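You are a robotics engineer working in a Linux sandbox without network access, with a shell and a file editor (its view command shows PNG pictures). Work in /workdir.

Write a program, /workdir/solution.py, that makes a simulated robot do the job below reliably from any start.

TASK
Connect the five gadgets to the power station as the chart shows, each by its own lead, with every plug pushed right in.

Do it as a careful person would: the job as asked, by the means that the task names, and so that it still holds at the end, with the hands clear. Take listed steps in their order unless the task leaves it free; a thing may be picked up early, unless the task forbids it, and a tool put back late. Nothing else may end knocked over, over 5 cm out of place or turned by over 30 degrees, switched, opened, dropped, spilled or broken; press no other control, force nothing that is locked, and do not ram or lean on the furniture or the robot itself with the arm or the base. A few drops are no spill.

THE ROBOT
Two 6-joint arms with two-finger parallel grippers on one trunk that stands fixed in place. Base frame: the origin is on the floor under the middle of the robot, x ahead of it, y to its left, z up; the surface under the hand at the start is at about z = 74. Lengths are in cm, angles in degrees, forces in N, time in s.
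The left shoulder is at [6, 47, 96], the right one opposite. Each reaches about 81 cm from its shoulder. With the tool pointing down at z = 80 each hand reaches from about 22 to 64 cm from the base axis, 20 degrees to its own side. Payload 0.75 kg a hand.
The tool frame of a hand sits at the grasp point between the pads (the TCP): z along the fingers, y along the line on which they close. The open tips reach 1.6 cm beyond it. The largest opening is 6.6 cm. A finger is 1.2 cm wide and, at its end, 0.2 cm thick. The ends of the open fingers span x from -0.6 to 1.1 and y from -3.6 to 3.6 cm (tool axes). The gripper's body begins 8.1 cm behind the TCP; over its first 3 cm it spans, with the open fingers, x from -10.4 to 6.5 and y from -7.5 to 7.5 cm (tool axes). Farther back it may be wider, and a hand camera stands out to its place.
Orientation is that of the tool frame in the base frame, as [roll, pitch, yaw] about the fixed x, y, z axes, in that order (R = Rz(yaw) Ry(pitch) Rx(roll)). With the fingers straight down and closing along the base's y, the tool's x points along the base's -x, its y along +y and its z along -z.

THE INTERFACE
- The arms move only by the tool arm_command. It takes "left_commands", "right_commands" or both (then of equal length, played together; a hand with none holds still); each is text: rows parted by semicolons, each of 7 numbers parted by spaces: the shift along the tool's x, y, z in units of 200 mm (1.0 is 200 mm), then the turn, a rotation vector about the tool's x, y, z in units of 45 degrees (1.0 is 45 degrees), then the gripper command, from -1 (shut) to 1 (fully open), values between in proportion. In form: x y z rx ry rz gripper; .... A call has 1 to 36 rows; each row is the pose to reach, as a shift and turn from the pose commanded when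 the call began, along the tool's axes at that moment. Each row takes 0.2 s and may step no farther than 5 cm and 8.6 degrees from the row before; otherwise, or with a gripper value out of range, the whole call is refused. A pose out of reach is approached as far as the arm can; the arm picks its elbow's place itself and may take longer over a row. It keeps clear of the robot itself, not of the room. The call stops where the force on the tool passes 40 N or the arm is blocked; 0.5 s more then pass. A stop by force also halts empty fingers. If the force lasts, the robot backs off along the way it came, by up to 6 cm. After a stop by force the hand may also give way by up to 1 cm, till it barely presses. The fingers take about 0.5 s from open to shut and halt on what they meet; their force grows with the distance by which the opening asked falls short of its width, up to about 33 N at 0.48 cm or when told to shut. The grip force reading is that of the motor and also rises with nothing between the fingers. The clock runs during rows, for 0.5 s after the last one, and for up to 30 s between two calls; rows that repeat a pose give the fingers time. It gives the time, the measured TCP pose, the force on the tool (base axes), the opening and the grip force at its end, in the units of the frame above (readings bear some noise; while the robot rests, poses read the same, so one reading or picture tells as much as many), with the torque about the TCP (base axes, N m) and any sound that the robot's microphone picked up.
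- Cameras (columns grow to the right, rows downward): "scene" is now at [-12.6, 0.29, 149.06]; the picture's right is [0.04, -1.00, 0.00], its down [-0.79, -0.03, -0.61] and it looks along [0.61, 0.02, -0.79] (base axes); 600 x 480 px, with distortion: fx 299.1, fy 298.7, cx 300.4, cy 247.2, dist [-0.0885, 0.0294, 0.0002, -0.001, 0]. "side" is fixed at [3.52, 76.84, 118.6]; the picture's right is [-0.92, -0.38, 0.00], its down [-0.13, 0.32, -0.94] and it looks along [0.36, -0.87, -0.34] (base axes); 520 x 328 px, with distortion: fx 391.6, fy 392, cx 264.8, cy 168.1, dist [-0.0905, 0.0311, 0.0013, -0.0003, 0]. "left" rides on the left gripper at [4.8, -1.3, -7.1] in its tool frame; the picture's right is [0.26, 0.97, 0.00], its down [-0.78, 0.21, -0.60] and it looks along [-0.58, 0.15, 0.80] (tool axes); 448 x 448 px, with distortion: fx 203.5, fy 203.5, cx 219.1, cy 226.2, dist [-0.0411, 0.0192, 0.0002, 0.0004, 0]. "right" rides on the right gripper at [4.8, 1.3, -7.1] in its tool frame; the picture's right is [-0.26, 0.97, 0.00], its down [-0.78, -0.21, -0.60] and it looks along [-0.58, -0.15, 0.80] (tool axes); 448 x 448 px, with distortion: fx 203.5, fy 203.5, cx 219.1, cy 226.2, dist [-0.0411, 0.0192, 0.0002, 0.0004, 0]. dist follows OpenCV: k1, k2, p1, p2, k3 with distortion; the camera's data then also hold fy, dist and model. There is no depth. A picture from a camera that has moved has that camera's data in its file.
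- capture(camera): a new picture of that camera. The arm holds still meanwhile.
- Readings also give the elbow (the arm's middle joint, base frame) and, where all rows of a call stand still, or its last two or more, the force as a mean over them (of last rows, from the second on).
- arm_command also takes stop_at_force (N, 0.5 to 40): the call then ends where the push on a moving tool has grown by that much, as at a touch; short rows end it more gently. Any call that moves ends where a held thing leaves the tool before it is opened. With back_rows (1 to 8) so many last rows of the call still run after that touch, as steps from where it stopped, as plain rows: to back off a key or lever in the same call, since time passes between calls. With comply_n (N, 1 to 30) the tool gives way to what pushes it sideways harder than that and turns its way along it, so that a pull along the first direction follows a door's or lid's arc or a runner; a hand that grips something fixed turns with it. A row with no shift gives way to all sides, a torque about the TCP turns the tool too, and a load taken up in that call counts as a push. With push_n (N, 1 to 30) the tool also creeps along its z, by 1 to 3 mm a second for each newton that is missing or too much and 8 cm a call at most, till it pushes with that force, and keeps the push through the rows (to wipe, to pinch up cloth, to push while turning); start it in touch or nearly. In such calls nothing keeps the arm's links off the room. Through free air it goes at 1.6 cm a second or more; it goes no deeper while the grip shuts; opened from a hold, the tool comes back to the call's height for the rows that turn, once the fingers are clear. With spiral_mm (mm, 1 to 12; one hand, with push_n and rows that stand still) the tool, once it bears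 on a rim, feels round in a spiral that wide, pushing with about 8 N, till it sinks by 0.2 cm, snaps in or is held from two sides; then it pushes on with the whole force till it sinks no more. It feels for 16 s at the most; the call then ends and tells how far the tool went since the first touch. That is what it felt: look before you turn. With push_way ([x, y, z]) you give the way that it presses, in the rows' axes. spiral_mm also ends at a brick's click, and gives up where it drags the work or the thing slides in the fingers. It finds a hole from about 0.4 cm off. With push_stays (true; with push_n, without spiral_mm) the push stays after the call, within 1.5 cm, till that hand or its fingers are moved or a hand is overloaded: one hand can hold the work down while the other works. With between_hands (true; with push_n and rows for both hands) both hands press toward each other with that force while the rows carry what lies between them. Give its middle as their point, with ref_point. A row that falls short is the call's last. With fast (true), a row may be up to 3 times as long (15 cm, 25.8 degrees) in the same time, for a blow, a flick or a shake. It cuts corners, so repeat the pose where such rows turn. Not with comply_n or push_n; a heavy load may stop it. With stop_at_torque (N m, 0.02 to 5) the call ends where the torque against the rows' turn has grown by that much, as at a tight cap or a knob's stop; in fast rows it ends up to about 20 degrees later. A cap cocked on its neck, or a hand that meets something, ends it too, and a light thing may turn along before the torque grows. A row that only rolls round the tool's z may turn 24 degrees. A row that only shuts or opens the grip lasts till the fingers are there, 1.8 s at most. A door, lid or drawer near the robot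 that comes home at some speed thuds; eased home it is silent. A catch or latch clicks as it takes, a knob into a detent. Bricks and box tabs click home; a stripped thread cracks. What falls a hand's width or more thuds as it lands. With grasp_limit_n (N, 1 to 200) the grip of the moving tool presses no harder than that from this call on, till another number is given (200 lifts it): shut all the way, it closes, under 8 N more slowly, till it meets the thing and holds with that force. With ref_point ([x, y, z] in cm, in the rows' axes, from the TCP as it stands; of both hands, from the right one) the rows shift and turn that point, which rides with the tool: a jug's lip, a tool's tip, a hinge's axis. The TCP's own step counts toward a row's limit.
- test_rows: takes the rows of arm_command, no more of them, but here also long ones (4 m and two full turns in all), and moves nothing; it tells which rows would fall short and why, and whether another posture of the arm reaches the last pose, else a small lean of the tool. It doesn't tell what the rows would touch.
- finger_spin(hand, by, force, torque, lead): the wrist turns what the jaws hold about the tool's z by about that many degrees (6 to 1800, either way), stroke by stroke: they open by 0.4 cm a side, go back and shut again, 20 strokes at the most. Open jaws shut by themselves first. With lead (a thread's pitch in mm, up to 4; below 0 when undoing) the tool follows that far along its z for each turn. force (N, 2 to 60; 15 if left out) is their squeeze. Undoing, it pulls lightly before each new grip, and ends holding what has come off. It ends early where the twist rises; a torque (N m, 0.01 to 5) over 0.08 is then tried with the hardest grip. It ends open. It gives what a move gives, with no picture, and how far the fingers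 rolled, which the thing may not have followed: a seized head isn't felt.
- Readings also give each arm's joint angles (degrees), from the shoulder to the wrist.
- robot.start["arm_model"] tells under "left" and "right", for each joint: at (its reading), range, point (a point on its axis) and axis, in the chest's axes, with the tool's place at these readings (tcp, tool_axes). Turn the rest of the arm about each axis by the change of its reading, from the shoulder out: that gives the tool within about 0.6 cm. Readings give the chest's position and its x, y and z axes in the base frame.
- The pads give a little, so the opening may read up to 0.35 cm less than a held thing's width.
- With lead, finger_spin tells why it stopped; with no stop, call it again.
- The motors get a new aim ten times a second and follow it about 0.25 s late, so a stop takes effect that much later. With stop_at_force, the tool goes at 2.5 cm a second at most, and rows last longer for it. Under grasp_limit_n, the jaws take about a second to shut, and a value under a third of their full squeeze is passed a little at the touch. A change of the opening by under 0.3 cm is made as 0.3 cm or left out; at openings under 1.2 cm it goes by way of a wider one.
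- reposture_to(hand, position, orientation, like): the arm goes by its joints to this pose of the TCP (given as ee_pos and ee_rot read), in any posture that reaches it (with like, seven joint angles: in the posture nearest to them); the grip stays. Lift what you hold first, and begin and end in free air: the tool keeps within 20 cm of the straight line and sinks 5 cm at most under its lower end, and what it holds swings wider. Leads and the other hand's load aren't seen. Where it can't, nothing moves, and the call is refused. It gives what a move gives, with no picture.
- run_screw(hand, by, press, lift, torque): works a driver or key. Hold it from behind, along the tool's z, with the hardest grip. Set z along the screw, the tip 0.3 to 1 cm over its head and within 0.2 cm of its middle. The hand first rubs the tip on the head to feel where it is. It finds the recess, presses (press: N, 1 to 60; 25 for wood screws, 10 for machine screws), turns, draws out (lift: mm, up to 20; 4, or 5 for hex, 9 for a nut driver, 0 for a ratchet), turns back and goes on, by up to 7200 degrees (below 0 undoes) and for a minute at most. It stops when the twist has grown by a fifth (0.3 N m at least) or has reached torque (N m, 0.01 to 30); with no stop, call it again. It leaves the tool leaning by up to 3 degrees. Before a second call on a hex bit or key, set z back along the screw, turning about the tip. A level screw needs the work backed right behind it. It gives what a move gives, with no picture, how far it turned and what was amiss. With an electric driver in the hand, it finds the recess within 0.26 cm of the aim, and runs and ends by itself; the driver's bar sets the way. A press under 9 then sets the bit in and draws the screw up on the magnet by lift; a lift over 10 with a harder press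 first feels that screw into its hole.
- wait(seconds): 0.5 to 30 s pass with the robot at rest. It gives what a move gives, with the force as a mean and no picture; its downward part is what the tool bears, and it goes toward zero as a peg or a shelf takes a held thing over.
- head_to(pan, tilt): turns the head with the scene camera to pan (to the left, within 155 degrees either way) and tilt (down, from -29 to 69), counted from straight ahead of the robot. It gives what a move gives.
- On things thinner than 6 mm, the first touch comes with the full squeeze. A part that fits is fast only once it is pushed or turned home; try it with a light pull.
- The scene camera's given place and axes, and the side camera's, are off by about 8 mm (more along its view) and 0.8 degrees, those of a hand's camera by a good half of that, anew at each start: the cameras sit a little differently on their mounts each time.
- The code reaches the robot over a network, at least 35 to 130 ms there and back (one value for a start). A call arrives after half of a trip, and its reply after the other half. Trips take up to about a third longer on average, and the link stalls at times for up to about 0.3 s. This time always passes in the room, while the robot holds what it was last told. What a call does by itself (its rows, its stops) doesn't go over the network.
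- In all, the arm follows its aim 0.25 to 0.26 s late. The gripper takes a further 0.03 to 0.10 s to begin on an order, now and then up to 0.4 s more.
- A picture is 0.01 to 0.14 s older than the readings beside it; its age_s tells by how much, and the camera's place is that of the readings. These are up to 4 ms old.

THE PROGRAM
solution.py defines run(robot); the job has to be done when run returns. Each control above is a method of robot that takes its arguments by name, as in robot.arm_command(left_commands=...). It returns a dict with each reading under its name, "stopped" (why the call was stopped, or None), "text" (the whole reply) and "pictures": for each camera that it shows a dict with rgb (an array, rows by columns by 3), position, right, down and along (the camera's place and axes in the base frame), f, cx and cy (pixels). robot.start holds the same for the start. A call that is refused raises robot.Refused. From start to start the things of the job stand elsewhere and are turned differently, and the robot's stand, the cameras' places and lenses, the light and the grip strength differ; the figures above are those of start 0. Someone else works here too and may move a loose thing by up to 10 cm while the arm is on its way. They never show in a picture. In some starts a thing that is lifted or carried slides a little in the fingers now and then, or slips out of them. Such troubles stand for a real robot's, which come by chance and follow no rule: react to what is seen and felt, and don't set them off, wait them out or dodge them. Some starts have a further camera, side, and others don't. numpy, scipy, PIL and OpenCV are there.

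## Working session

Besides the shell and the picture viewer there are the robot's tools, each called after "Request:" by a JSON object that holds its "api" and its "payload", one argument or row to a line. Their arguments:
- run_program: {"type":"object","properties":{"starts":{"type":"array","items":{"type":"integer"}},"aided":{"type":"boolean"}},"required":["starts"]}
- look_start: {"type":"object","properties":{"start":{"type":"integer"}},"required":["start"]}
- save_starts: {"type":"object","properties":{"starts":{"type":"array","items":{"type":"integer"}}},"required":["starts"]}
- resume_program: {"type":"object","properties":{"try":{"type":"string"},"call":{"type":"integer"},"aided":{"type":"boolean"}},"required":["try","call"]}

Start 0 reads:
time: 0.0
left_ee_pos: [27.77, 8.53, 107.17]
left_ee_rot: [179.3, -0.4, 180.0]
left_wrist_force: [0.2, -0.2, 0.0]
left_torque: [-0.04, 0.02, -0.02]
left_finger_gap: 6.61
left_grip_force: 0.0
left_joint angles: [60.5, 17.8, 0.0, 63.8, 0.0, 99.2, 60.4]
left_elbow: [13.29, 34.1, 122.7]
right_ee_pos: [30.35, -18.22, 109.69]
right_ee_rot: [-179.6, -0.4, -179.8]
right_wrist_force: [0.4, -0.7, 0.2]
right_torque: [-0.04, 0.03, 0.02]
right_finger_gap: 6.61
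right_grip_force: 0.0
right_joint angles: [49.8, 4.3, 0.0, 77.7, 0.0, 98.6, 49.6]
right_elbow: [11.29, -40.71, 125.5]
chest position: [-0.01, -0.01, 96.0]
chest axes: [[1.0, 0.0004, 0.0], [-0.0004, 1.0, 0.0], [0.0, 0.0, 1.0]]
head pan, tilt: [2.1, 52.4]
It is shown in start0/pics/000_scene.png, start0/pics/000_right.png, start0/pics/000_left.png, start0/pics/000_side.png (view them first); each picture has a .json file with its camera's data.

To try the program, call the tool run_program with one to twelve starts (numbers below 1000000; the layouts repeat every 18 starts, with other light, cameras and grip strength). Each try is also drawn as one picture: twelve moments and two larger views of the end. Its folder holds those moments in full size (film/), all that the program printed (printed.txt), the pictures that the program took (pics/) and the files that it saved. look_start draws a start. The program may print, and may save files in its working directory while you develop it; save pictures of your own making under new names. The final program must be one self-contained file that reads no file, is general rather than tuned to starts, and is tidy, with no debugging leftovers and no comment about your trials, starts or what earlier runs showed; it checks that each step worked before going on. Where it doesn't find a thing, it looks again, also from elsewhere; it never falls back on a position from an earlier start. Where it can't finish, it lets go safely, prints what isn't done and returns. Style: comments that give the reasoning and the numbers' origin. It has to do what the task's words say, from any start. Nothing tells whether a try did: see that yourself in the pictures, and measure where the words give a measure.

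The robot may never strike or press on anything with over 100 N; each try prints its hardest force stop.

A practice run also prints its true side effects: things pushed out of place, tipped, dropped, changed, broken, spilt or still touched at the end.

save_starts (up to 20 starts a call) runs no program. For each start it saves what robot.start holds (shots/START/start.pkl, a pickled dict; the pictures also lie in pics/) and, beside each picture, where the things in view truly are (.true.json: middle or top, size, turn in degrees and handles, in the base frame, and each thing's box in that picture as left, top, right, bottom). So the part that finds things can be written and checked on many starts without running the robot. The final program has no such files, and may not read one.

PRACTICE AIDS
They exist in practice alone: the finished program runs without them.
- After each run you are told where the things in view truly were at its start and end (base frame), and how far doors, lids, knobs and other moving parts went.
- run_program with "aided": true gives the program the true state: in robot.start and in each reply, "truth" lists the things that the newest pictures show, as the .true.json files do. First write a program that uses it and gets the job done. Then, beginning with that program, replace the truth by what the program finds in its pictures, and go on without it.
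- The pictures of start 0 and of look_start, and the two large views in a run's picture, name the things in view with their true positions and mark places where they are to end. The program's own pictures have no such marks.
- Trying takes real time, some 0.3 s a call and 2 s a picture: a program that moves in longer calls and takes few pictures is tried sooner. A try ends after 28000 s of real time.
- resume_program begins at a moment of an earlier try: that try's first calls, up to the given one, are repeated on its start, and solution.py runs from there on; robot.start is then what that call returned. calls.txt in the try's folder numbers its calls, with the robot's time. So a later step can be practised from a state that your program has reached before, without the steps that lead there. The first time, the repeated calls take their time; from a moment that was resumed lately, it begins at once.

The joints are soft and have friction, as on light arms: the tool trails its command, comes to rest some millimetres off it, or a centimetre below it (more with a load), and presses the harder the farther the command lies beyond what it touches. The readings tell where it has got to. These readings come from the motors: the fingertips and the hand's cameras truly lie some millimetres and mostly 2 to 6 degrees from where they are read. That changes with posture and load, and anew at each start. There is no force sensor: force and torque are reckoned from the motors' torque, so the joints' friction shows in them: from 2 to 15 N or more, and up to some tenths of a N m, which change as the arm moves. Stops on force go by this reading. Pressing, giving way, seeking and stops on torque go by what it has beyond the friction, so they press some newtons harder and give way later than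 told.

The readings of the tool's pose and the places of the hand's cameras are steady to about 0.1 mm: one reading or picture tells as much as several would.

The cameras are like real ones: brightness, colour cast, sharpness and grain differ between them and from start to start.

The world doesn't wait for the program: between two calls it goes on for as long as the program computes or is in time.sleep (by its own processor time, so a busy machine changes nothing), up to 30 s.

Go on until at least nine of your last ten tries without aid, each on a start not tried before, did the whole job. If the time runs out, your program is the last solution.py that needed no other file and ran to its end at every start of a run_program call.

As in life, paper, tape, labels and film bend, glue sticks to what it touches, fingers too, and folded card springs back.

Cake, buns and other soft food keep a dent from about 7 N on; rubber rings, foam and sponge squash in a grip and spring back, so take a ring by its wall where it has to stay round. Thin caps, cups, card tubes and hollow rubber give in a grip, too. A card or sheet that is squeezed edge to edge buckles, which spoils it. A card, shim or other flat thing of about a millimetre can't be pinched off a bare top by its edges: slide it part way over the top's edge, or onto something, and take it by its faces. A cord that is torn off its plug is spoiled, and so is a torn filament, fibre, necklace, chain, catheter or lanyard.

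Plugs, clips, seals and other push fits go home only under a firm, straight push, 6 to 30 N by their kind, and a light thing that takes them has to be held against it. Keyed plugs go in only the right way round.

```bash
cd /workdir; ls -laR . | head -60; cat start0/pics/*.json; nproc; free -g; python3 -c "import cv2, scipy, numpy; print(cv2.__version__, scipy.__version__, numpy.__version__)"; pip list 2>/dev/null
```

```text
.:
total 16
drwxr-xr-x  4 agent agent 4096 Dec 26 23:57 .
drwxr-xr-x 22 root  root  4096 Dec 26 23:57 ..
drwxr-xr-x  2 agent agent 4096 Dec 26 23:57 pics
drwxr-xr-x  3 agent agent 4096 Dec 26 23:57 start0

./pics:
total 8
drwxr-xr-x 2 agent agent 4096 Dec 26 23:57 .
drwxr-xr-x 4 agent agent 4096 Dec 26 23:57 ..

./start0:
total 12
drwxr-xr-x 3 agent agent 4096 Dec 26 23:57 .
drwxr-xr-x 4 agent agent 4096 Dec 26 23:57 ..
drwxr-xr-x 2 agent agent 4096 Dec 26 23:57 pics

./start0/pics:
total 1244
drwxr-xr-x 2 agent agent   4096 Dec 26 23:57 .
drwxr-xr-x 3 agent agent   4096 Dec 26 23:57 ..
-rw-r--r-- 1 agent agent    273 Jan  1  1970 000_left.json
-rw-r--r-- 1 agent agent 276476 Jan  1  1970 000_left.png
-rw-r--r-- 1 agent agent    275 Jan  1  1970 000_right.json
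-rw-r--r-- 1 agent agent 302404 Jan  1  1970 000_right.png
-rw-r--r-- 1 agent agent    271 Jan  1  1970 000_scene.json
-rw-r--r-- 1 agent agent 415743 Jan  1  1970 000_scene.png
-rw-r--r-- 1 agent agent    274 Jan  1  1970 000_side.json
-rw-r--r-- 1 agent agent 248229 Jan  1  1970 000_side.png
{"position": [23.13, 7.13, 114.18], "right": [-0.2558, 0.9666, 0.0155], "down": [0.7795, 0.1967, 0.5947], "along": [0.5718, 0.1642, -0.8037], "f": 203.5, "cx": 219.1, "cy": 226.2, "fy": 203.5, "dist": [-0.0411, 0.0192, 0.0002, 0.0004, 0], "model": "radial", "age_s": 0.021}{"position": [25.62, -16.99, 116.88], "right": [0.253, 0.9675, -0.0069], "down": [0.7803, -0.1999, 0.5927], "along": [0.572, -0.1553, -0.8055], "f": 203.5, "cx": 219.1, "cy": 226.2, "fy": 203.5, "dist": [-0.0411, 0.0192, 0.0002, 0.0004, 0], "model": "radial", "age_s": 0.028}{"position": [-12.6, 0.29, 149.06], "right": [0.0375, -0.9993, 0.0], "down": [-0.792, -0.0297, -0.6098], "along": [0.6093, 0.0228, -0.7926], "f": 299.1, "cx": 300.4, "cy": 247.2, "fy": 298.7, "dist": [-0.0885, 0.0294, 0.0002, -0.001, 0], "model": "radial", "age_s": 0.04}{"position": [3.52, 76.84, 118.6], "right": [-0.9243, -0.3816, 0.0], "down": [-0.1315, 0.3186, -0.9387], "along": [0.3582, -0.8677, -0.3447], "f": 391.6, "cx": 264.8, "cy": 168.1, "fy": 392.0, "dist": [-0.0905, 0.0311, 0.0013, -0.0003, 0], "model": "radial", "age_s": 0.093}2
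               total        used        free      shared  buff/cache   available
Mem:               3           0           3           0           0           3
Swap:              0           0           0
4.12.0 1.16.1 2.3.5
```

View /workdir/start0/pics/000_scene.png

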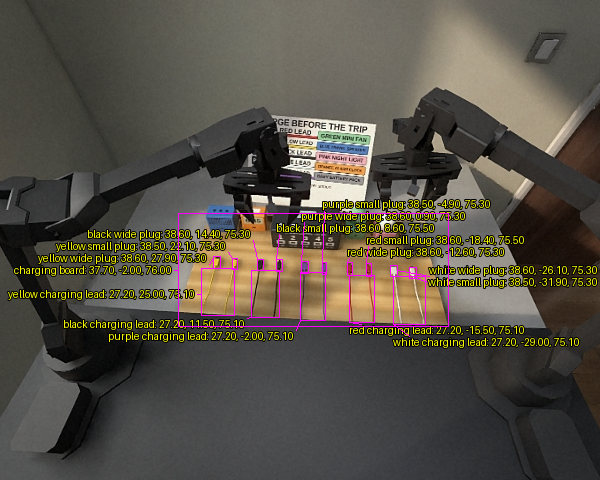

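View /workdir/start0/pics/000_right.png

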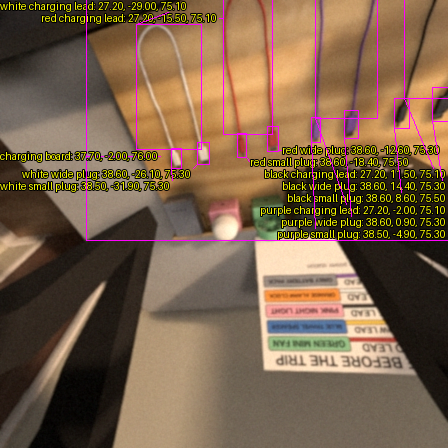

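View /workdir/start0/pics/000_left.png

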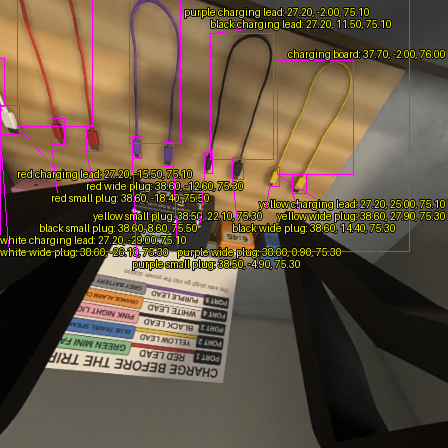

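View /workdir/start0/pics/000_side.png

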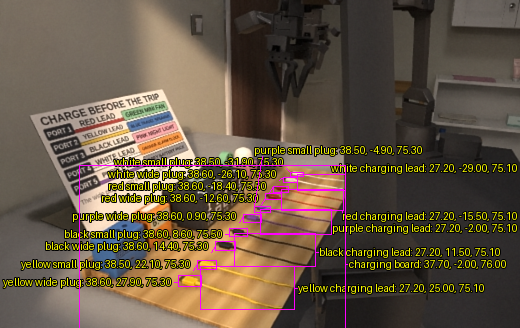

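Request:
{"api": "save_starts", "payload": {
  "starts": [0,1,2,3,4,5,6,7,8,9,10,11,12,13,14,15,16,17]
}}

```text
shots/0: start.pkl, pics/000_scene.true.json, pics/000_right.true.json, pics/000_left.true.json, pics/000_side.true.json
shots/1: start.pkl, pics/000_scene.true.json, pics/000_right.true.json, pics/000_left.true.json, pics/000_side.true.json
shots/2: start.pkl, pics/000_scene.true.json, pics/000_right.true.json, pics/000_left.true.json, pics/000_side.true.json
shots/3: start.pkl, pics/000_scene.true.json, pics/000_right.true.json, pics/000_left.true.json, pics/000_side.true.json
shots/4: start.pkl, pics/000_scene.true.json, pics/000_right.true.json, pics/000_left.true.json, pics/000_side.true.json
shots/5: start.pkl, pics/000_scene.true.json, pics/000_right.true.json, pics/000_left.true.json, pics/000_side.true.json
shots/6: start.pkl, pics/000_scene.true.json, pics/000_right.true.json, pics/000_left.true.json, pics/000_side.true.json
shots/7: start.pkl, pics/000_scene.true.json, pics/000_right.true.json, pics/000_left.true.json, pics/000_side.true.json
shots/8: start.pkl, pics/000_scene.true.json, pics/000_right.true.json, pics/000_left.true.json, pics/000_side.true.json
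shots/9: start.pkl, pics/000_scene.true.json, pics/000_right.true.json, pics/000_left.true.json, pics/000_side.true.json
shots/10: start.pkl, pics/000_scene.true.json, pics/000_right.true.json, pics/000_left.true.json, pics/000_side.true.json
shots/11: start.pkl, pics/000_scene.true.json, pics/000_right.true.json, pics/000_left.true.json, pics/000_side.true.json
shots/12: start.pkl, pics/000_scene.true.json, pics/000_right.true.json, pics/000_left.true.json, pics/000_side.true.json
shots/13: start.pkl, pics/000_scene.true.json, pics/000_right.true.json, pics/000_left.true.json, pics/000_side.true.json
shots/14: start.pkl, pics/000_scene.true.json, pics/000_right.true.json, pics/000_left.true.json, pics/000_side.true.json
shots/15: start.pkl, pics/000_scene.true.json, pics/000_right.true.json, pics/000_left.true.json, pics/000_side.true.json
shots/16: start.pkl, pics/000_scene.true.json, pics/000_right.true.json, pics/000_left.true.json, pics/000_side.true.json
shots/17: start.pkl, pics/000_scene.true.json, pics/000_right.true.json, pics/000_left.true.json, pics/000_side.true.json
```

Request:
{"api": "look_start", "payload": {
  "start": 1
}}

```text
time: 0.0
left_ee_pos: [29.76, 19.3, 111.11]
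left_ee_rot: [179.6, -0.5, -180.0]
left_wrist_force: [-0.8, -0.3, -0.8]
left_torque: [-0.02, -0.04, -0.02]
left_finger_gap: 6.59
left_grip_force: 0.0
left_joint angles: [49.3, 2.4, 0.0, 77.3, 0.1, 100.9, 49.3]
left_elbow: [10.7, 41.5, 125.71]
right_ee_pos: [33.78, -10.59, 104.71]
right_ee_rot: [-179.4, -0.5, -179.9]
right_wrist_force: [-0.1, 0.8, 1.2]
right_torque: [-0.06, -0.01, -0.01]
right_finger_gap: 6.59
right_grip_force: 0.1
right_joint angles: [52.6, 20.7, 0.0, 64.0, 0.0, 96.1, 52.5]
right_elbow: [15.81, -34.1, 121.98]
chest position: [-0.01, -0.01, 95.99]
chest axes: [[1.0, 0.0004, 0.0], [-0.0004, 1.0, 0.0], [0.0, 0.0, 1.0]]
head pan, tilt: [-5.3, 57.5]
pictures: runs/002_start1/pics/000_scene.png, runs/002_start1/pics/000_right.png, runs/002_start1/pics/000_left.png, runs/002_start1/pics/000_side.png
```

```bash
cd /workdir; ls shots/0 shots/0/pics; cat shots/0/pics/000_scene.true.json; echo; python3 -c "
import pickle
d=pickle.load(open('shots/0/start.pkl','rb'))
for k,v in d.items():
    if k=='pictures':
        for c,p in v.items(): print(c,{a:(b if a!='rgb' else b.shape) for a,b in p.items()})
    else: print(k,':',v)
"
```

```text
shots/0:
pics
start.pkl

shots/0/pics:
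000_left.json
000_left.png
000_left.true.json
000_right.json
000_right.png
000_right.true.json
000_scene.json
000_scene.png
000_scene.true.json
000_side.json
000_side.png
000_side.true.json
{"time_s": 0.0, "things": [{"name": "red charging lead", "centre": [27.2, -15.5, 75.1], "corners": [[19.6, -13.6, 75.1], [19.3, -17.0, 75.1], [36.6, -18.4, 75.5], [36.6, -12.6, 75.3]], "top_z": 75.5, "box": [349, 275, 374, 322]}, {"name": "red wide plug", "centre": [38.6, -12.6, 75.3], "size": [1.7, 0.9, 4.4], "yaw": -90.0, "tilt": 90, "foot_top_z": [74.9, 75.8], "box": [347, 262, 352, 275]}, {"name": "red small plug", "centre": [38.6, -18.4, 75.5], "size": [1.2, 1.2, 4.5], "yaw": -90.0, "tilt": 90, "foot_top_z": [74.9, 76.1], "box": [366, 263, 371, 276]}, {"name": "yellow charging lead", "centre": [27.2, 25.0, 75.1], "corners": [[20.4, 27.2, 75.1], [19.8, 22.8, 75.1], [36.6, 22.1, 75.3], [36.6, 27.9, 75.3]], "top_z": 75.3, "box": [201, 268, 234, 315]}, {"name": "yellow wide plug", "centre": [38.6, 27.9, 75.3], "size": [1.7, 0.9, 4.4], "yaw": -90.0, "tilt": 90, "foot_top_z": [74.9, 75.8], "box": [213, 256, 220, 268]}, {"name": "yellow small plug", "centre": [38.5, 22.1, 75.3], "size": [1.3, 0.8, 4.2], "yaw": -90.0, "tilt": 90, "foot_top_z": [74.9, 75.7], "box": [232, 258, 237, 269]}, {"name": "black charging lead", "centre": [27.2, 11.5, 75.1], "corners": [[19.8, 13.7, 75.1], [20.3, 9.2, 75.1], [36.6, 8.6, 75.5], [36.6, 14.4, 75.3]], "top_z": 75.5, "box": [251, 270, 279, 317]}, {"name": "black wide plug", "centre": [38.6, 14.4, 75.3], "size": [1.7, 0.9, 4.4], "yaw": -90.0, "tilt": 90, "foot_top_z": [74.9, 75.8], "box": [257, 259, 263, 270]}, {"name": "black small plug", "centre": [38.6, 8.6, 75.5], "size": [1.2, 1.2, 4.5], "yaw": -90.0, "tilt": 90, "foot_top_z": [74.9, 76.1], "box": [276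, 259, 282, 271]}, {"name": "white charging lead", "centre": [27.2, -29.0, 75.1], "corners": [[19.8, -26.8, 75.1], [20.4, -31.3, 75.1], [36.6, -31.9, 75.3], [36.6, -26.1, 75.3]], "top_z": 75.3, "box": [393, 276, 425, 324]}, {"name": "white wide plug", "centre": [38.6, -26.1, 75.3], "size": [1.7, 0.9, 4.4], "yaw": -90.0, "tilt": 90, "foot_top_z": [74.9, 75.8], "box": [390, 265, 397, 276]}, {"name": "white small plug", "centre": [38.5, -31.9, 75.3], "size": [1.3, 0.8, 4.2], "yaw": -90.0, "tilt": 90, "foot_top_z": [74.9, 75.7], "box": [409, 267, 416, 278]}, {"name": "purple charging lead", "centre": [27.2, -2.0, 75.1], "corners": [[20.4, 0.2, 75.1], [19.8, -4.2, 75.1], [36.6, -4.9, 75.3], [36.6, 0.9, 75.3]], "top_z": 75.3, "box": [300, 272, 325, 320]}, {"name": "purple wide plug", "centre": [38.6, 0.9, 75.3], "size": [1.7, 0.9, 4.4], "yaw": -90.0, "tilt": 90, "foot_top_z": [74.9, 75.8], "box": [301, 261, 308, 273]}, {"name": "purple small plug", "centre": [38.5, -4.9, 75.3], "size": [1.3, 0.8, 4.2], "yaw": -90.0, "tilt": 90, "foot_top_z": [74.9, 75.7], "box": [322, 262, 326, 274]}, {"name": "charging board", "centre": [37.7, -2.0, 76.0], "size": [74.0, 40.0, 4.1], "yaw": -90.0, "tilt": 0, "foot_top_z": [74.0, 78.1], "box": [178, 213, 448, 326]}]}
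stopped : None
text : time: 0.0
left_ee_pos: [27.77, 8.53, 107.17]
left_ee_rot: [179.3, -0.4, 180.0]
left_wrist_force: [0.2, -0.2, 0.0]
left_torque: [-0.04, 0.02, -0.02]
left_finger_gap: 6.61
left_grip_force: 0.0
left_joint angles: [60.5, 17.8, 0.0, 63.8, 0.0, 99.2, 60.4]
left_elbow: [13.29, 34.1, 122.7]
right_ee_pos: [30.35, -18.22, 109.69]
right_ee_rot: [-179.6, -0.4, -179.8]
right_wrist_force: [0.4, -0.7, 0.2]
right_torque: [-0.04, 0.03, 0.02]
right_finger_gap: 6.61
right_grip_force: 0.0
right_joint angles: [49.8, 4.3, 0.0, 77.7, 0.0, 98.6, 49.6]
right_elbow: [11.29, -40.71, 125.5]
chest position: [-0.01, -0.01, 96.0]
chest axes: [[1.0, 0.0004, 0.0], [-0.0004, 1.0, 0.0], [0.0, 0.0, 1.0]]
head pan, tilt: [2.1, 52.4]
time : 0.0
left_ee_pos : [27.77, 8.53, 107.17]
left_ee_rot : [179.3, -0.4, 180.0]
left_wrist_force : [0.2, -0.2, 0.0]
left_torque : [-0.04, 0.02, -0.02]
left_finger_gap : 6.61
left_grip_force : 0.0
left_joint angles : [60.5, 17.8, 0.0, 63.8, 0.0, 99.2, 60.4]
left_elbow : [13.29, 34.1, 122.7]
right_ee_pos : [30.35, -18.22, 109.69]
right_ee_rot : [-179.6, -0.4, -179.8]
right_wrist_force : [0.4, -0.7, 0.2]
right_torque : [-0.04, 0.03, 0.02]
right_finger_gap : 6.61
right_grip_force : 0.0
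right_joint angles : [49.8, 4.3, 0.0, 77.7, 0.0, 98.6, 49.6]
right_elbow : [11.29, -40.71, 125.5]
chest position : [-0.01, -0.01, 96.0]
chest axes : [[1.0, 0.0004, 0.0], [-0.0004, 1.0, 0.0], [0.0, 0.0, 1.0]]
head pan, tilt : [2.1, 52.4]
scene {'position': array([-12.6 ,   0.29, 149.06]), 'right': array([ 0.0375, -0.9993,  0.    ]), 'down': array([-0.792 , -0.0297, -0.6098]), 'along': array([ 0.6093,  0.0228, -0.7926]), 'f': 299.1, 'cx': 300.4, 'cy': 247.2, 'fy': 298.7, 'dist': array([-0.0885,  0.0294,  0.0002, -0.001 ,  0.    ]), 'model': 'radial', 'age_s': 0.04, 'rgb': (480, 600, 3)}
right {'position': array([ 25.62, -16.99, 116.88]), 'right': array([ 0.253 ,  0.9675, -0.0069]), 'down': array([ 0.7803, -0.1999,  0.5927]), 'along': array([ 0.572 , -0.1553, -0.8055]), 'f': 203.5, 'cx': 219.1, 'cy': 226.2, 'fy': 203.5, 'dist': array([-0.0411,  0.0192,  0.0002,  0.0004,  0.    ]), 'model': 'radial', 'age_s': 0.028, 'rgb': (448, 448, 3)}
left {'position': array([ 23.13,   7.13, 114.18]), 'right': array([-0.2558,  0.9666,  0.0155]), 'down': array([0.7795, 0.1967, 0.5947]), 'along': array([ 0.5718,  0.1642, -0.8037]), 'f': 203.5, 'cx': 219.1, 'cy': 226.2, 'fy': 203.5, 'dist': array([-0.0411,  0.0192,  0.0002,  0.0004,  0.    ]), 'model': 'radial', 'age_s': 0.021, 'rgb': (448, 448, 3)}
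side {'position': array([  3.52,  76.84, 118.6 ]), 'right': array([-0.9243, -0.3816,  0.    ]), 'down': array([-0.1315,  0.3186, -0.9387]), 'along': array([ 0.3582, -0.8677, -0.3447]), 'f': 391.6, 'cx': 264.8, 'cy': 168.1, 'fy': 392.0, 'dist': array([-0.0905,  0.0311,  0.0013, -0.0003,  0.    ]), 'model': 'radial', 'age_s': 0.093, 'rgb': (328, 520, 3)}
arm_model : {'left': {'at': [60.51, 17.78, 0.0, 63.82, 0.0, 99.21, 60.43], 'range': [[-175.0, 175.0], [-104.0, 70.0], [0.0, 0.0], [2.0, 178.0], [-175.0, 175.0], [-105.0, 126.0], [-175.0, 175.0]], 'point': [[6.0, 47.0, -4.8], [6.0, 47.0, 0.0], [6.0, 47.0, 0.0], [13.3, 34.09, 26.75], [23.04, 16.87, 29.67], [27.91, 8.26, 31.13], [27.84, 8.39, 20.66]], 'axis': [[0.0, 0.0, -1.0], [0.8704, 0.4923, 0.0], [0.0, 0.0, 0.0], [0.8704, 0.4923, 0.0], [-0.487, 0.8611, -0.1461], [0.8704, 0.4923, 0.0001], [0.0069, -0.0123, 0.9999]], 'slides': [False, False, False, False, False, False, False], 'tcp': [27.78, 8.51, 11.16], 'tool_axes': [[-1.0, 0.0006, 0.0061], [0.0007, 0.9999, 0.0123], [-0.0061, 0.0123, -0.9999]]}, 'right': {'at': [49.78, 4.29, 0.0, 77.68, 0.04, 98.62, 49.59], 'range': [[-175.0, 175.0], [-104.0, 70.0], [0.0, 0.0], [2.0, 178.0], [-175.0, 175.0], [-105.0, 126.0], [-175.0, 175.0]], 'point': [[6.0, -47.0, -4.81], [6.0, -47.0, 0.0], [6.0, -47.0, 0.0], [11.28, -40.75, 29.47], [24.07, -25.63, 32.26], [30.47, -18.07, 33.66], [30.39, -18.15, 23.19]], 'axis': [[0.0, 0.0, 1.0], [-0.7635, 0.6458, 0.0], [0.0, 0.0, 0.0], [-0.7635, 0.6458, 0.0], [0.6394, 0.7561, 0.1397], [-0.7636, 0.6457, 0.0006], [-0.0071, -0.0075, -0.9999]], 'slides': [False, False, False, False, False, False, False], 'tcp': [30.33, -18.22, 13.69], 'tool_axes': [[-1.0, -0.0025, 0.0064], [-0.0026, 1.0, -0.0075], [-0.0064, -0.0075, -1.0]]}}
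```

View /workdir/runs/002_start1/pics/000_scene.png

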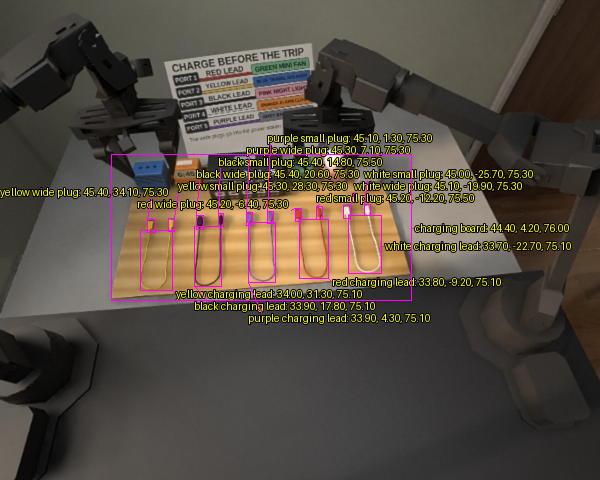

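```bash
cd /workdir; mkdir -p tmp; python3 -c "
import pickle, json, cv2, numpy as np
ims=[]
for s in range(18):
    d=pickle.load(open(f'shots/{s}/start.pkl','rb'))
    t=json.load(open(f'shots/{s}/pics/000_scene.true.json'))['things']
    b=[x for x in t if x['name']=='charging board'][0]
    pl=sorted([x for x in t if 'plug' in x['name']],key=lambda x:-x['centre'][1])
    print(s,list(d['pictures']),b['centre'],b['yaw'],b['size'],d['left_ee_pos'],d['right_ee_pos'],d['head pan, tilt'],d['pictures']['scene']['position'], d['chest position'])
    print('    ',[(p['name'][:-5],p['centre'][0],p['centre'][1],p['yaw']) for p in pl])
    im=d['pictures']['scene']['rgb']
    ims.append(im)
for k in range(3):
    m=np.vstack([np.hstack(ims[k*6+i*3:k*6+i*3+3]) for i in range(2)])
    cv2.imwrite(f'tmp/m{k}.png',m[:,:,::-1])
"
```

```text
0 ['scene', 'right', 'left', 'side'] [37.7, -2.0, 76.0] -90.0 [74.0, 40.0, 4.1] [27.77, 8.53, 107.17] [30.35, -18.22, 109.69] [2.1, 52.4] [-12.6    0.29 149.06] [-0.01, -0.01, 96.0]
     [('yellow wide', 38.6, 27.9, -90.0), ('yellow small', 38.5, 22.1, -90.0), ('black wide', 38.6, 14.4, -90.0), ('black small', 38.6, 8.6, -90.0), ('purple wide', 38.6, 0.9, -90.0), ('purple small', 38.5, -4.9, -90.0), ('red wide', 38.6, -12.6, -90.0), ('red small', 38.6, -18.4, -90.0), ('white wide', 38.6, -26.1, -90.0), ('white small', 38.5, -31.9, -90.0)]
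1 ['scene', 'right', 'left', 'side'] [44.4, 4.2, 76.0] -90.0 [74.0, 40.0, 4.1] [29.76, 19.3, 111.11] [33.78, -10.59, 104.71] [-5.3, 57.5] [-13.22  -0.7  148.37] [-0.01, -0.01, 95.99]
     [('yellow wide', 45.4, 34.1, -90.0), ('yellow small', 45.3, 28.3, -90.0), ('black wide', 45.4, 20.6, -90.0), ('black small', 45.4, 14.8, -90.0), ('purple wide', 45.3, 7.1, -90.0), ('purple small', 45.1, 1.3, -90.0), ('red wide', 45.2, -6.4, -90.0), ('red small', 45.2, -12.2, -90.0), ('white wide', 45.1, -19.9, -90.0), ('white small', 45.0, -25.7, -90.0)]
2 ['scene', 'right', 'left', 'side'] [37.7, -7.0, 76.0] -90.0 [74.0, 40.0, 4.1] [28.73, 3.91, 104.58] [34.04, -24.28, 106.76] [-10.5, 58.7] [-13.46  -1.34 148.21] [-0.01, 0.0, 96.01]
     [('yellow wide', 38.6, 22.9, -90.0), ('yellow small', 38.5, 17.1, -90.0), ('black wide', 38.6, 9.4, -90.0), ('black small', 38.6, 3.6, -90.0), ('purple wide', 38.6, -4.1, -90.0), ('purple small', 38.5, -9.9, -90.0), ('red wide', 38.6, -17.6, -90.0), ('red small', 38.6, -23.4, -90.0), ('white wide', 38.6, -31.1, -90.0), ('white small', 38.5, -36.9, -90.0)]
3 ['scene', 'right', 'left', 'side'] [42.7, 3.0, 76.0] -90.0 [74.0, 40.0, 4.1] [26.01, 12.93, 107.49] [34.13, -9.43, 102.36] [7.4, 50.4] [-12.44   1.06 149.34] [-0.01, 0.03, 96.01]
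     [('yellow wide', 43.6, 32.9, -90.0), ('yellow small', 43.5, 27.1, -90.0), ('black wide', 43.6, 19.4, -90.0), ('black small', 43.6, 13.6, -90.0), ('purple wide', 43.6, 5.9, -90.0), ('purple small', 43.5, 0.1, -90.0), ('red wide', 43.6, -7.6, -90.0), ('red small', 43.6, -13.4, -90.0), ('white wide', 43.6, -21.1, -90.0), ('white small', 43.5, -26.9, -90.0)]
4 ['scene', 'right', 'left', 'side'] [42.7, -2.0, 76.0] -90.0 [74.0, 40.0, 4.1] [33.37, 11.91, 99.54] [26.29, -12.31, 108.78] [-4.3, 45.8] [-11.93  -0.67 150.05] [-0.01, -0.0, 96.01]
     [('yellow wide', 43.6, 27.9, -90.0), ('yellow small', 43.5, 22.1, -90.0), ('black wide', 43.6, 14.4, -90.0), ('black small', 43.6, 8.6, -90.0), ('purple wide', 43.6, 0.9, -90.0), ('purple small', 43.5, -4.9, -90.0), ('red wide', 43.6, -12.6, -90.0), ('red small', 43.6, -18.4, -90.0), ('white wide', 43.6, -26.1, -90.0), ('white small', 43.5, -31.9, -90.0)]
5 ['scene', 'right', 'left', 'side'] [44.1, -5.5, 76.0] -91.0 [74.0, 40.0, 4.1] [34.53, 7.77, 99.55] [37.03, -19.49, 103.72] [-1.3, 56.9] [-13.13  -0.17 148.45] [0.01, 0.01, 96.0]
     [('yellow wide', 45.3, 24.4, -91.0), ('yellow small', 45.1, 18.6, -91.0), ('black wide', 45.2, 10.9, -91.0), ('black small', 45.1, 5.1, -91.0), ('purple wide', 45.0, -2.6, -91.0), ('purple small', 44.8, -8.4, -91.0), ('red wide', 44.8, -16.1, -91.0), ('red small', 44.8, -21.9, -91.0), ('white wide', 44.6, -29.6, -91.0), ('white small', 44.4, -35.4, -91.0)]
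6 ['scene', 'right', 'left', 'side'] [43.1, 3.3, 76.0] -91.0 [74.0, 40.0, 4.1] [37.22, 19.15, 99.68] [26.68, -11.44, 107.23] [7.6, 56.9] [-13.19   1.   148.44] [0.0, 0.0, 96.0]
     [('yellow wide', 44.3, 33.2, -91.0), ('yellow small', 44.1, 27.4, -91.0), ('black wide', 44.2, 19.7, -91.0), ('black small', 44.1, 13.9, -91.0), ('purple wide', 44.0, 6.2, -91.0), ('purple small', 43.8, 0.4, -91.0), ('red wide', 43.9, -7.3, -91.0), ('red small', 43.9, -13.1, -91.0), ('white wide', 43.8, -20.8, -91.0), ('white small', 43.6, -26.6, -91.0)]Traceback (most recent call last):
  File "<string>", line 7, in <module>
    b=[x for x in t if x['name']=='charging board'][0]
      ~~~~~~~~~~~~~~~~~~~~~~~~~~~~~~~~~~~~~~~~~~~~~^^^
IndexError: list index out of range
```

View /workdir/tmp/m0.png

```text
The path /workdir/tmp/m0.png does not exist. Please provide a valid path.
```

```bash
cd /workdir; mkdir -p tmp; python3 -c "
import pickle, json, cv2, numpy as np, glob
ims=[]
for s in range(18):
    d=pickle.load(open(f'shots/{s}/start.pkl','rb'))
    T={}
    for f in glob.glob(f'shots/{s}/pics/*.true.json'):
        for x in json.load(open(f))['things']: T[x['name']]=x
    t=list(T.values())
    b=T.get('charging board',{})
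    pl=sorted([x for x in t if 'plug' in x['name']],key=lambda x:-x['centre'][1])
    print(s,list(d['pictures']),b.get('centre'),b.get('yaw'),d['left_ee_pos'],d['right_ee_pos'],d['head pan, tilt'],d['chest position'], [n for n in T if 'plug' not in n and 'lead' not in n])
    print('    ',[(p['name'][:-5],p['centre'][0],p['centre'][1],p['centre'][2],p['size'][0]) for p in pl])
    im=d['pictures']['scene']['rgb']
    ims.append(im)
for k in range(3):
    m=np.vstack([np.hstack(ims[k*6+i*3:k*6+i*3+3]) for i in range(2)])
    cv2.imwrite(f'tmp/m{k}.png',m[:,:,::-1])
"
```

```text
0 ['scene', 'right', 'left', 'side'] [37.7, -2.0, 76.0] -90.0 [27.77, 8.53, 107.17] [30.35, -18.22, 109.69] [2.1, 52.4] [-0.01, -0.01, 96.0] ['charging board']
     [('yellow wide', 38.6, 27.9, 75.3, 1.7), ('yellow small', 38.5, 22.1, 75.3, 1.3), ('black wide', 38.6, 14.4, 75.3, 1.7), ('black small', 38.6, 8.6, 75.5, 1.2), ('purple wide', 38.6, 0.9, 75.3, 1.7), ('purple small', 38.5, -4.9, 75.3, 1.3), ('red wide', 38.6, -12.6, 75.3, 1.7), ('red small', 38.6, -18.4, 75.5, 1.2), ('white wide', 38.6, -26.1, 75.3, 1.7), ('white small', 38.5, -31.9, 75.3, 1.3)]
1 ['scene', 'right', 'left', 'side'] [44.4, 4.2, 76.0] -90.0 [29.76, 19.3, 111.11] [33.78, -10.59, 104.71] [-5.3, 57.5] [-0.01, -0.01, 95.99] ['charging board']
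     [('yellow wide', 45.4, 34.1, 75.3, 1.7), ('yellow small', 45.3, 28.3, 75.3, 1.3), ('black wide', 45.4, 20.6, 75.3, 1.7), ('black small', 45.4, 14.8, 75.5, 1.2), ('purple wide', 45.3, 7.1, 75.3, 1.7), ('purple small', 45.1, 1.3, 75.3, 1.3), ('red wide', 45.2, -6.4, 75.3, 1.7), ('red small', 45.2, -12.2, 75.5, 1.2), ('white wide', 45.1, -19.9, 75.3, 1.7), ('white small', 45.0, -25.7, 75.3, 1.3)]
2 ['scene', 'right', 'left', 'side'] [37.7, -7.0, 76.0] -90.0 [28.73, 3.91, 104.58] [34.04, -24.28, 106.76] [-10.5, 58.7] [-0.01, 0.0, 96.01] ['charging board']
     [('yellow wide', 38.6, 22.9, 75.3, 1.7), ('yellow small', 38.5, 17.1, 75.3, 1.3), ('black wide', 38.6, 9.4, 75.3, 1.7), ('black small', 38.6, 3.6, 75.5, 1.2), ('purple wide', 38.6, -4.1, 75.3, 1.7), ('purple small', 38.5, -9.9, 75.3, 1.3), ('red wide', 38.6, -17.6, 75.3, 1.7), ('red small', 38.6, -23.4, 75.5, 1.2), ('white wide', 38.6, -31.1, 75.3, 1.7), ('white small', 38.5, -36.9, 75.3, 1.3)]
3 ['scene', 'right', 'left', 'side'] [42.7, 3.0, 76.0] -90.0 [26.01, 12.93, 107.49] [34.13, -9.43, 102.36] [7.4, 50.4] [-0.01, 0.03, 96.01] ['charging board']
     [('yellow wide', 43.6, 32.9, 75.3, 1.7), ('yellow small', 43.5, 27.1, 75.3, 1.3), ('black wide', 43.6, 19.4, 75.3, 1.7), ('black small', 43.6, 13.6, 75.5, 1.2), ('purple wide', 43.6, 5.9, 75.3, 1.7), ('purple small', 43.5, 0.1, 75.3, 1.3), ('red wide', 43.6, -7.6, 75.3, 1.7), ('red small', 43.6, -13.4, 75.5, 1.2), ('white wide', 43.6, -21.1, 75.3, 1.7), ('white small', 43.5, -26.9, 75.3, 1.3)]
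4 ['scene', 'right', 'left', 'side'] [42.7, -2.0, 76.0] -90.0 [33.37, 11.91, 99.54] [26.29, -12.31, 108.78] [-4.3, 45.8] [-0.01, -0.0, 96.01] ['charging board']
     [('yellow wide', 43.6, 27.9, 75.3, 1.7), ('yellow small', 43.5, 22.1, 75.3, 1.3), ('black wide', 43.6, 14.4, 75.3, 1.7), ('black small', 43.6, 8.6, 75.5, 1.2), ('purple wide', 43.6, 0.9, 75.3, 1.7), ('purple small', 43.5, -4.9, 75.3, 1.3), ('red wide', 43.6, -12.6, 75.3, 1.7), ('red small', 43.6, -18.4, 75.5, 1.2), ('white wide', 43.6, -26.1, 75.3, 1.7), ('white small', 43.5, -31.9, 75.3, 1.3)]
5 ['scene', 'right', 'left', 'side'] [44.1, -5.5, 76.0] -91.0 [34.53, 7.77, 99.55] [37.03, -19.49, 103.72] [-1.3, 56.9] [0.01, 0.01, 96.0] ['charging board']
     [('yellow wide', 45.3, 24.4, 75.3, 1.7), ('yellow small', 45.1, 18.6, 75.3, 1.3), ('black wide', 45.2, 10.9, 75.3, 1.7), ('black small', 45.1, 5.1, 75.5, 1.2), ('purple wide', 45.0, -2.6, 75.3, 1.7), ('purple small', 44.8, -8.4, 75.3, 1.3), ('red wide', 44.8, -16.1, 75.3, 1.7), ('red small', 44.8, -21.9, 75.5, 1.2), ('white wide', 44.6, -29.6, 75.3, 1.7), ('white small', 44.4, -35.4, 75.3, 1.3)]
6 ['scene', 'right', 'left', 'side'] [43.1, 3.3, 76.0] -91.0 [37.22, 19.15, 99.68] [26.68, -11.44, 107.23] [7.6, 56.9] [0.0, 0.0, 96.0] ['charging board']
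     [('yellow wide', 44.3, 33.2, 75.3, 1.7), ('yellow small', 44.1, 27.4, 75.3, 1.3), ('black wide', 44.2, 19.7, 75.3, 1.7), ('black small', 44.1, 13.9, 75.5, 1.2), ('purple wide', 44.0, 6.2, 75.3, 1.7), ('purple small', 43.8, 0.4, 75.3, 1.3), ('red wide', 43.9, -7.3, 75.3, 1.7), ('red small', 43.9, -13.1, 75.5, 1.2), ('white wide', 43.8, -20.8, 75.3, 1.7), ('white small', 43.6, -26.6, 75.3, 1.3)]
7 ['scene', 'right', 'left', 'side'] None None [37.23, 19.03, 99.74] [28.14, -6.87, 107.07] [3.3, 47.5] [-0.02, -0.01, 95.98] ['power station']
     [('yellow wide', 39.6, 33.5, 75.3, 1.7), ('yellow small', 39.4, 27.7, 75.3, 1.3), ('black wide', 39.5, 20.0, 75.3, 1.7), ('black small', 39.5, 14.2, 75.5, 1.2), ('purple wide', 39.4, 6.5, 75.3, 1.7), ('purple small', 39.2, 0.7, 75.3, 1.3), ('red wide', 39.3, -7.0, 75.3, 1.7), ('red small', 39.3, -12.8, 75.5, 1.2), ('white wide', 39.2, -20.5, 75.3, 1.7), ('white small', 39.1, -26.3, 75.3, 1.3)]
8 ['scene', 'right', 'left', 'side'] [38.8, -1.1, 76.0] -91.0 [32.34, 14.48, 104.28] [32.34, -14.4, 99.62] [8.0, 61.3] [-0.01, -0.01, 95.99] ['charging board']
     [('yellow wide', 40.0, 28.8, 75.3, 1.7), ('yellow small', 39.8, 23.0, 75.3, 1.3), ('black wide', 39.8, 15.3, 75.3, 1.7), ('black small', 39.8, 9.5, 75.5, 1.2), ('purple wide', 39.7, 1.8, 75.3, 1.7), ('purple small', 39.5, -4.0, 75.3, 1.3), ('red wide', 39.6, -11.7, 75.3, 1.7), ('red small', 39.6, -17.5, 75.5, 1.2), ('white wide', 39.5, -25.2, 75.3, 1.7), ('white small', 39.3, -31.0, 75.3, 1.3)]
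9 ['scene', 'right', 'left', 'side'] [39.4, -5.6, 76.0] -90.0 [34.24, 8.94, 99.56] [29.99, -18.84, 112.43] [-10.1, 46.1] [0.02, 0.01, 96.03] ['charging board']
     [('yellow wide', 40.4, 24.3, 75.3, 1.7), ('yellow small', 40.2, 18.5, 75.3, 1.3), ('black wide', 40.3, 10.8, 75.3, 1.7), ('black small', 40.3, 5.0, 75.5, 1.2), ('purple wide', 40.3, -2.7, 75.3, 1.7), ('purple small', 40.1, -8.5, 75.3, 1.3), ('red wide', 40.2, -16.2, 75.3, 1.7), ('red small', 40.2, -22.0, 75.5, 1.2), ('white wide', 40.2, -29.7, 75.3, 1.7), ('white small', 40.0, -35.5, 75.3, 1.3)]
10 ['scene', 'right', 'left', 'side'] None None [33.51, 11.52, 99.61] [40.48, -21.12, 99.58] [10.0, 63.9] [-0.01, 0.02, 96.0] ['night light']
     [('yellow wide', 39.2, 29.6, 75.3, 1.7), ('yellow small', 39.2, 23.8, 75.3, 1.3), ('black wide', 39.4, 16.1, 75.3, 1.7), ('black small', 39.6, 10.3, 75.5, 1.2), ('purple wide', 39.7, 2.6, 75.3, 1.7), ('purple small', 39.6, -3.2, 75.3, 1.3), ('red wide', 39.9, -10.9, 75.3, 1.7), ('red small', 40.0, -16.7, 75.5, 1.2), ('white wide', 40.1, -24.4, 75.3, 1.7), ('white small', 40.1, -30.2, 75.3, 1.3)]
11 ['scene', 'right', 'left', 'side'] None None [27.79, 8.31, 105.72] [38.59, -26.27, 105.14] [-16.7, 51.9] [0.01, 0.0, 96.01] ['night light']
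     [('yellow wide', 38.6, 22.9, 75.3, 1.7), ('yellow small', 38.5, 17.1, 75.3, 1.3), ('black wide', 38.6, 9.4, 75.3, 1.7), ('black small', 38.6, 3.6, 75.5, 1.2), ('purple wide', 38.6, -4.1, 75.3, 1.7), ('purple small', 38.5, -9.9, 75.3, 1.3), ('red wide', 38.6, -17.6, 75.3, 1.7), ('red small', 38.6, -23.4, 75.5, 1.2), ('white wide', 38.6, -31.1, 75.3, 1.7), ('white small', 38.5, -36.9, 75.3, 1.3)]
12 ['scene', 'right', 'left', 'side'] [44.0, -7.4, 76.0] -89.0 [34.91, 5.67, 99.5] [39.7, -27.0, 103.1] [-8.4, 53.9] [-0.02, 0.01, 96.02] ['charging board']
     [('yellow wide', 44.3, 22.5, 75.3, 1.7), ('yellow small', 44.3, 16.7, 75.3, 1.3), ('black wide', 44.6, 9.0, 75.3, 1.7), ('black small', 44.7, 3.2, 75.5, 1.2), ('purple wide', 44.9, -4.5, 75.3, 1.7), ('purple small', 44.9, -10.3, 75.3, 1.3), ('red wide', 45.2, -18.0, 75.3, 1.7), ('red small', 45.3, -23.8, 75.5, 1.2), ('white wide', 45.4, -31.5, 75.3, 1.7), ('white small', 45.4, -37.3, 75.3, 1.3)]
13 ['scene', 'right', 'left', 'side'] [42.7, 3.0, 76.0] -90.0 [31.14, 16.98, 110.55] [28.04, -7.33, 107.27] [18.9, 56.5] [0.01, -0.0, 96.0] ['charging board']
     [('yellow wide', 43.6, 32.9, 75.3, 1.7), ('yellow small', 43.5, 27.1, 75.3, 1.3), ('black wide', 43.6, 19.4, 75.3, 1.7), ('black small', 43.6, 13.6, 75.5, 1.2), ('purple wide', 43.6, 5.9, 75.3, 1.7), ('purple small', 43.5, 0.1, 75.3, 1.3), ('red wide', 43.6, -7.6, 75.3, 1.7), ('red small', 43.6, -13.4, 75.5, 1.2), ('white wide', 43.6, -21.1, 75.3, 1.7), ('white small', 43.5, -26.9, 75.3, 1.3)]
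14 ['scene', 'right', 'left', 'side'] None None [38.15, 17.27, 99.68] [33.17, -12.28, 99.61] [6.6, 44.4] [-0.01, 0.01, 96.0] ['alarm clock']
     [('yellow wide', 40.3, 27.8, 75.3, 1.7), ('yellow small', 40.1, 22.0, 75.3, 1.3), ('black wide', 40.2, 14.3, 75.3, 1.7), ('black small', 40.1, 8.5, 75.5, 1.2), ('purple wide', 40.0, 0.8, 75.3, 1.7), ('purple small', 39.8, -5.0, 75.3, 1.3), ('red wide', 39.9, -12.7, 75.3, 1.7), ('red small', 39.8, -18.5, 75.5, 1.2), ('white wide', 39.7, -26.2, 75.3, 1.7), ('white small', 39.5, -32.0, 75.3, 1.3)]
15 ['scene', 'right', 'left', 'side'] [42.7, -7.0, 76.0] -90.0 [33.88, 10.26, 101.84] [29.95, -18.98, 110.86] [2.3, 43.7] [-0.0, 0.0, 96.0] ['charging board']
     [('yellow wide', 43.6, 22.9, 75.3, 1.7), ('yellow small', 43.5, 17.1, 75.3, 1.3), ('black wide', 43.6, 9.4, 75.3, 1.7), ('black small', 43.6, 3.6, 75.5, 1.2), ('purple wide', 43.6, -4.1, 75.3, 1.7), ('purple small', 43.5, -9.9, 75.3, 1.3), ('red wide', 43.6, -17.6, 75.3, 1.7), ('red small', 43.6, -23.4, 75.5, 1.2), ('white wide', 43.6, -31.1, 75.3, 1.7), ('white small', 43.5, -36.9, 75.3, 1.3)]
16 ['scene', 'right', 'left', 'side'] [43.3, -0.5, 76.0] -89.0 [27.21, 10.05, 106.49] [30.61, -17.87, 108.75] [-5.8, 55.4] [-0.01, -0.01, 96.0] ['charging board']
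     [('yellow wide', 43.7, 29.4, 75.3, 1.7), ('yellow small', 43.7, 23.6, 75.3, 1.3), ('black wide', 43.9, 15.9, 75.3, 1.7), ('black small', 44.1, 10.1, 75.5, 1.2), ('purple wide', 44.2, 2.4, 75.3, 1.7), ('purple small', 44.1, -3.4, 75.3, 1.3), ('red wide', 44.4, -11.1, 75.3, 1.7), ('red small', 44.5, -16.9, 75.5, 1.2), ('white wide', 44.6, -24.6, 75.3, 1.7), ('white small', 44.5, -30.4, 75.3, 1.3)]
17 ['scene', 'right', 'left', 'side'] None None [26.05, 12.88, 110.25] [36.78, -19.97, 101.77] [1.0, 56.9] [-0.0, -0.0, 95.99] ['night light']
     [('yellow wide', 43.6, 27.9, 75.3, 1.7), ('yellow small', 43.5, 22.1, 75.3, 1.3), ('black wide', 43.6, 14.4, 75.3, 1.7), ('black small', 43.6, 8.6, 75.5, 1.2), ('purple wide', 43.6, 0.9, 75.3, 1.7), ('purple small', 43.5, -4.9, 75.3, 1.3), ('red wide', 43.6, -12.6, 75.3, 1.7), ('red small', 43.6, -18.4, 75.5, 1.2), ('white wide', 43.6, -26.1, 75.3, 1.7), ('white small', 43.5, -31.9, 75.3, 1.3)]
```

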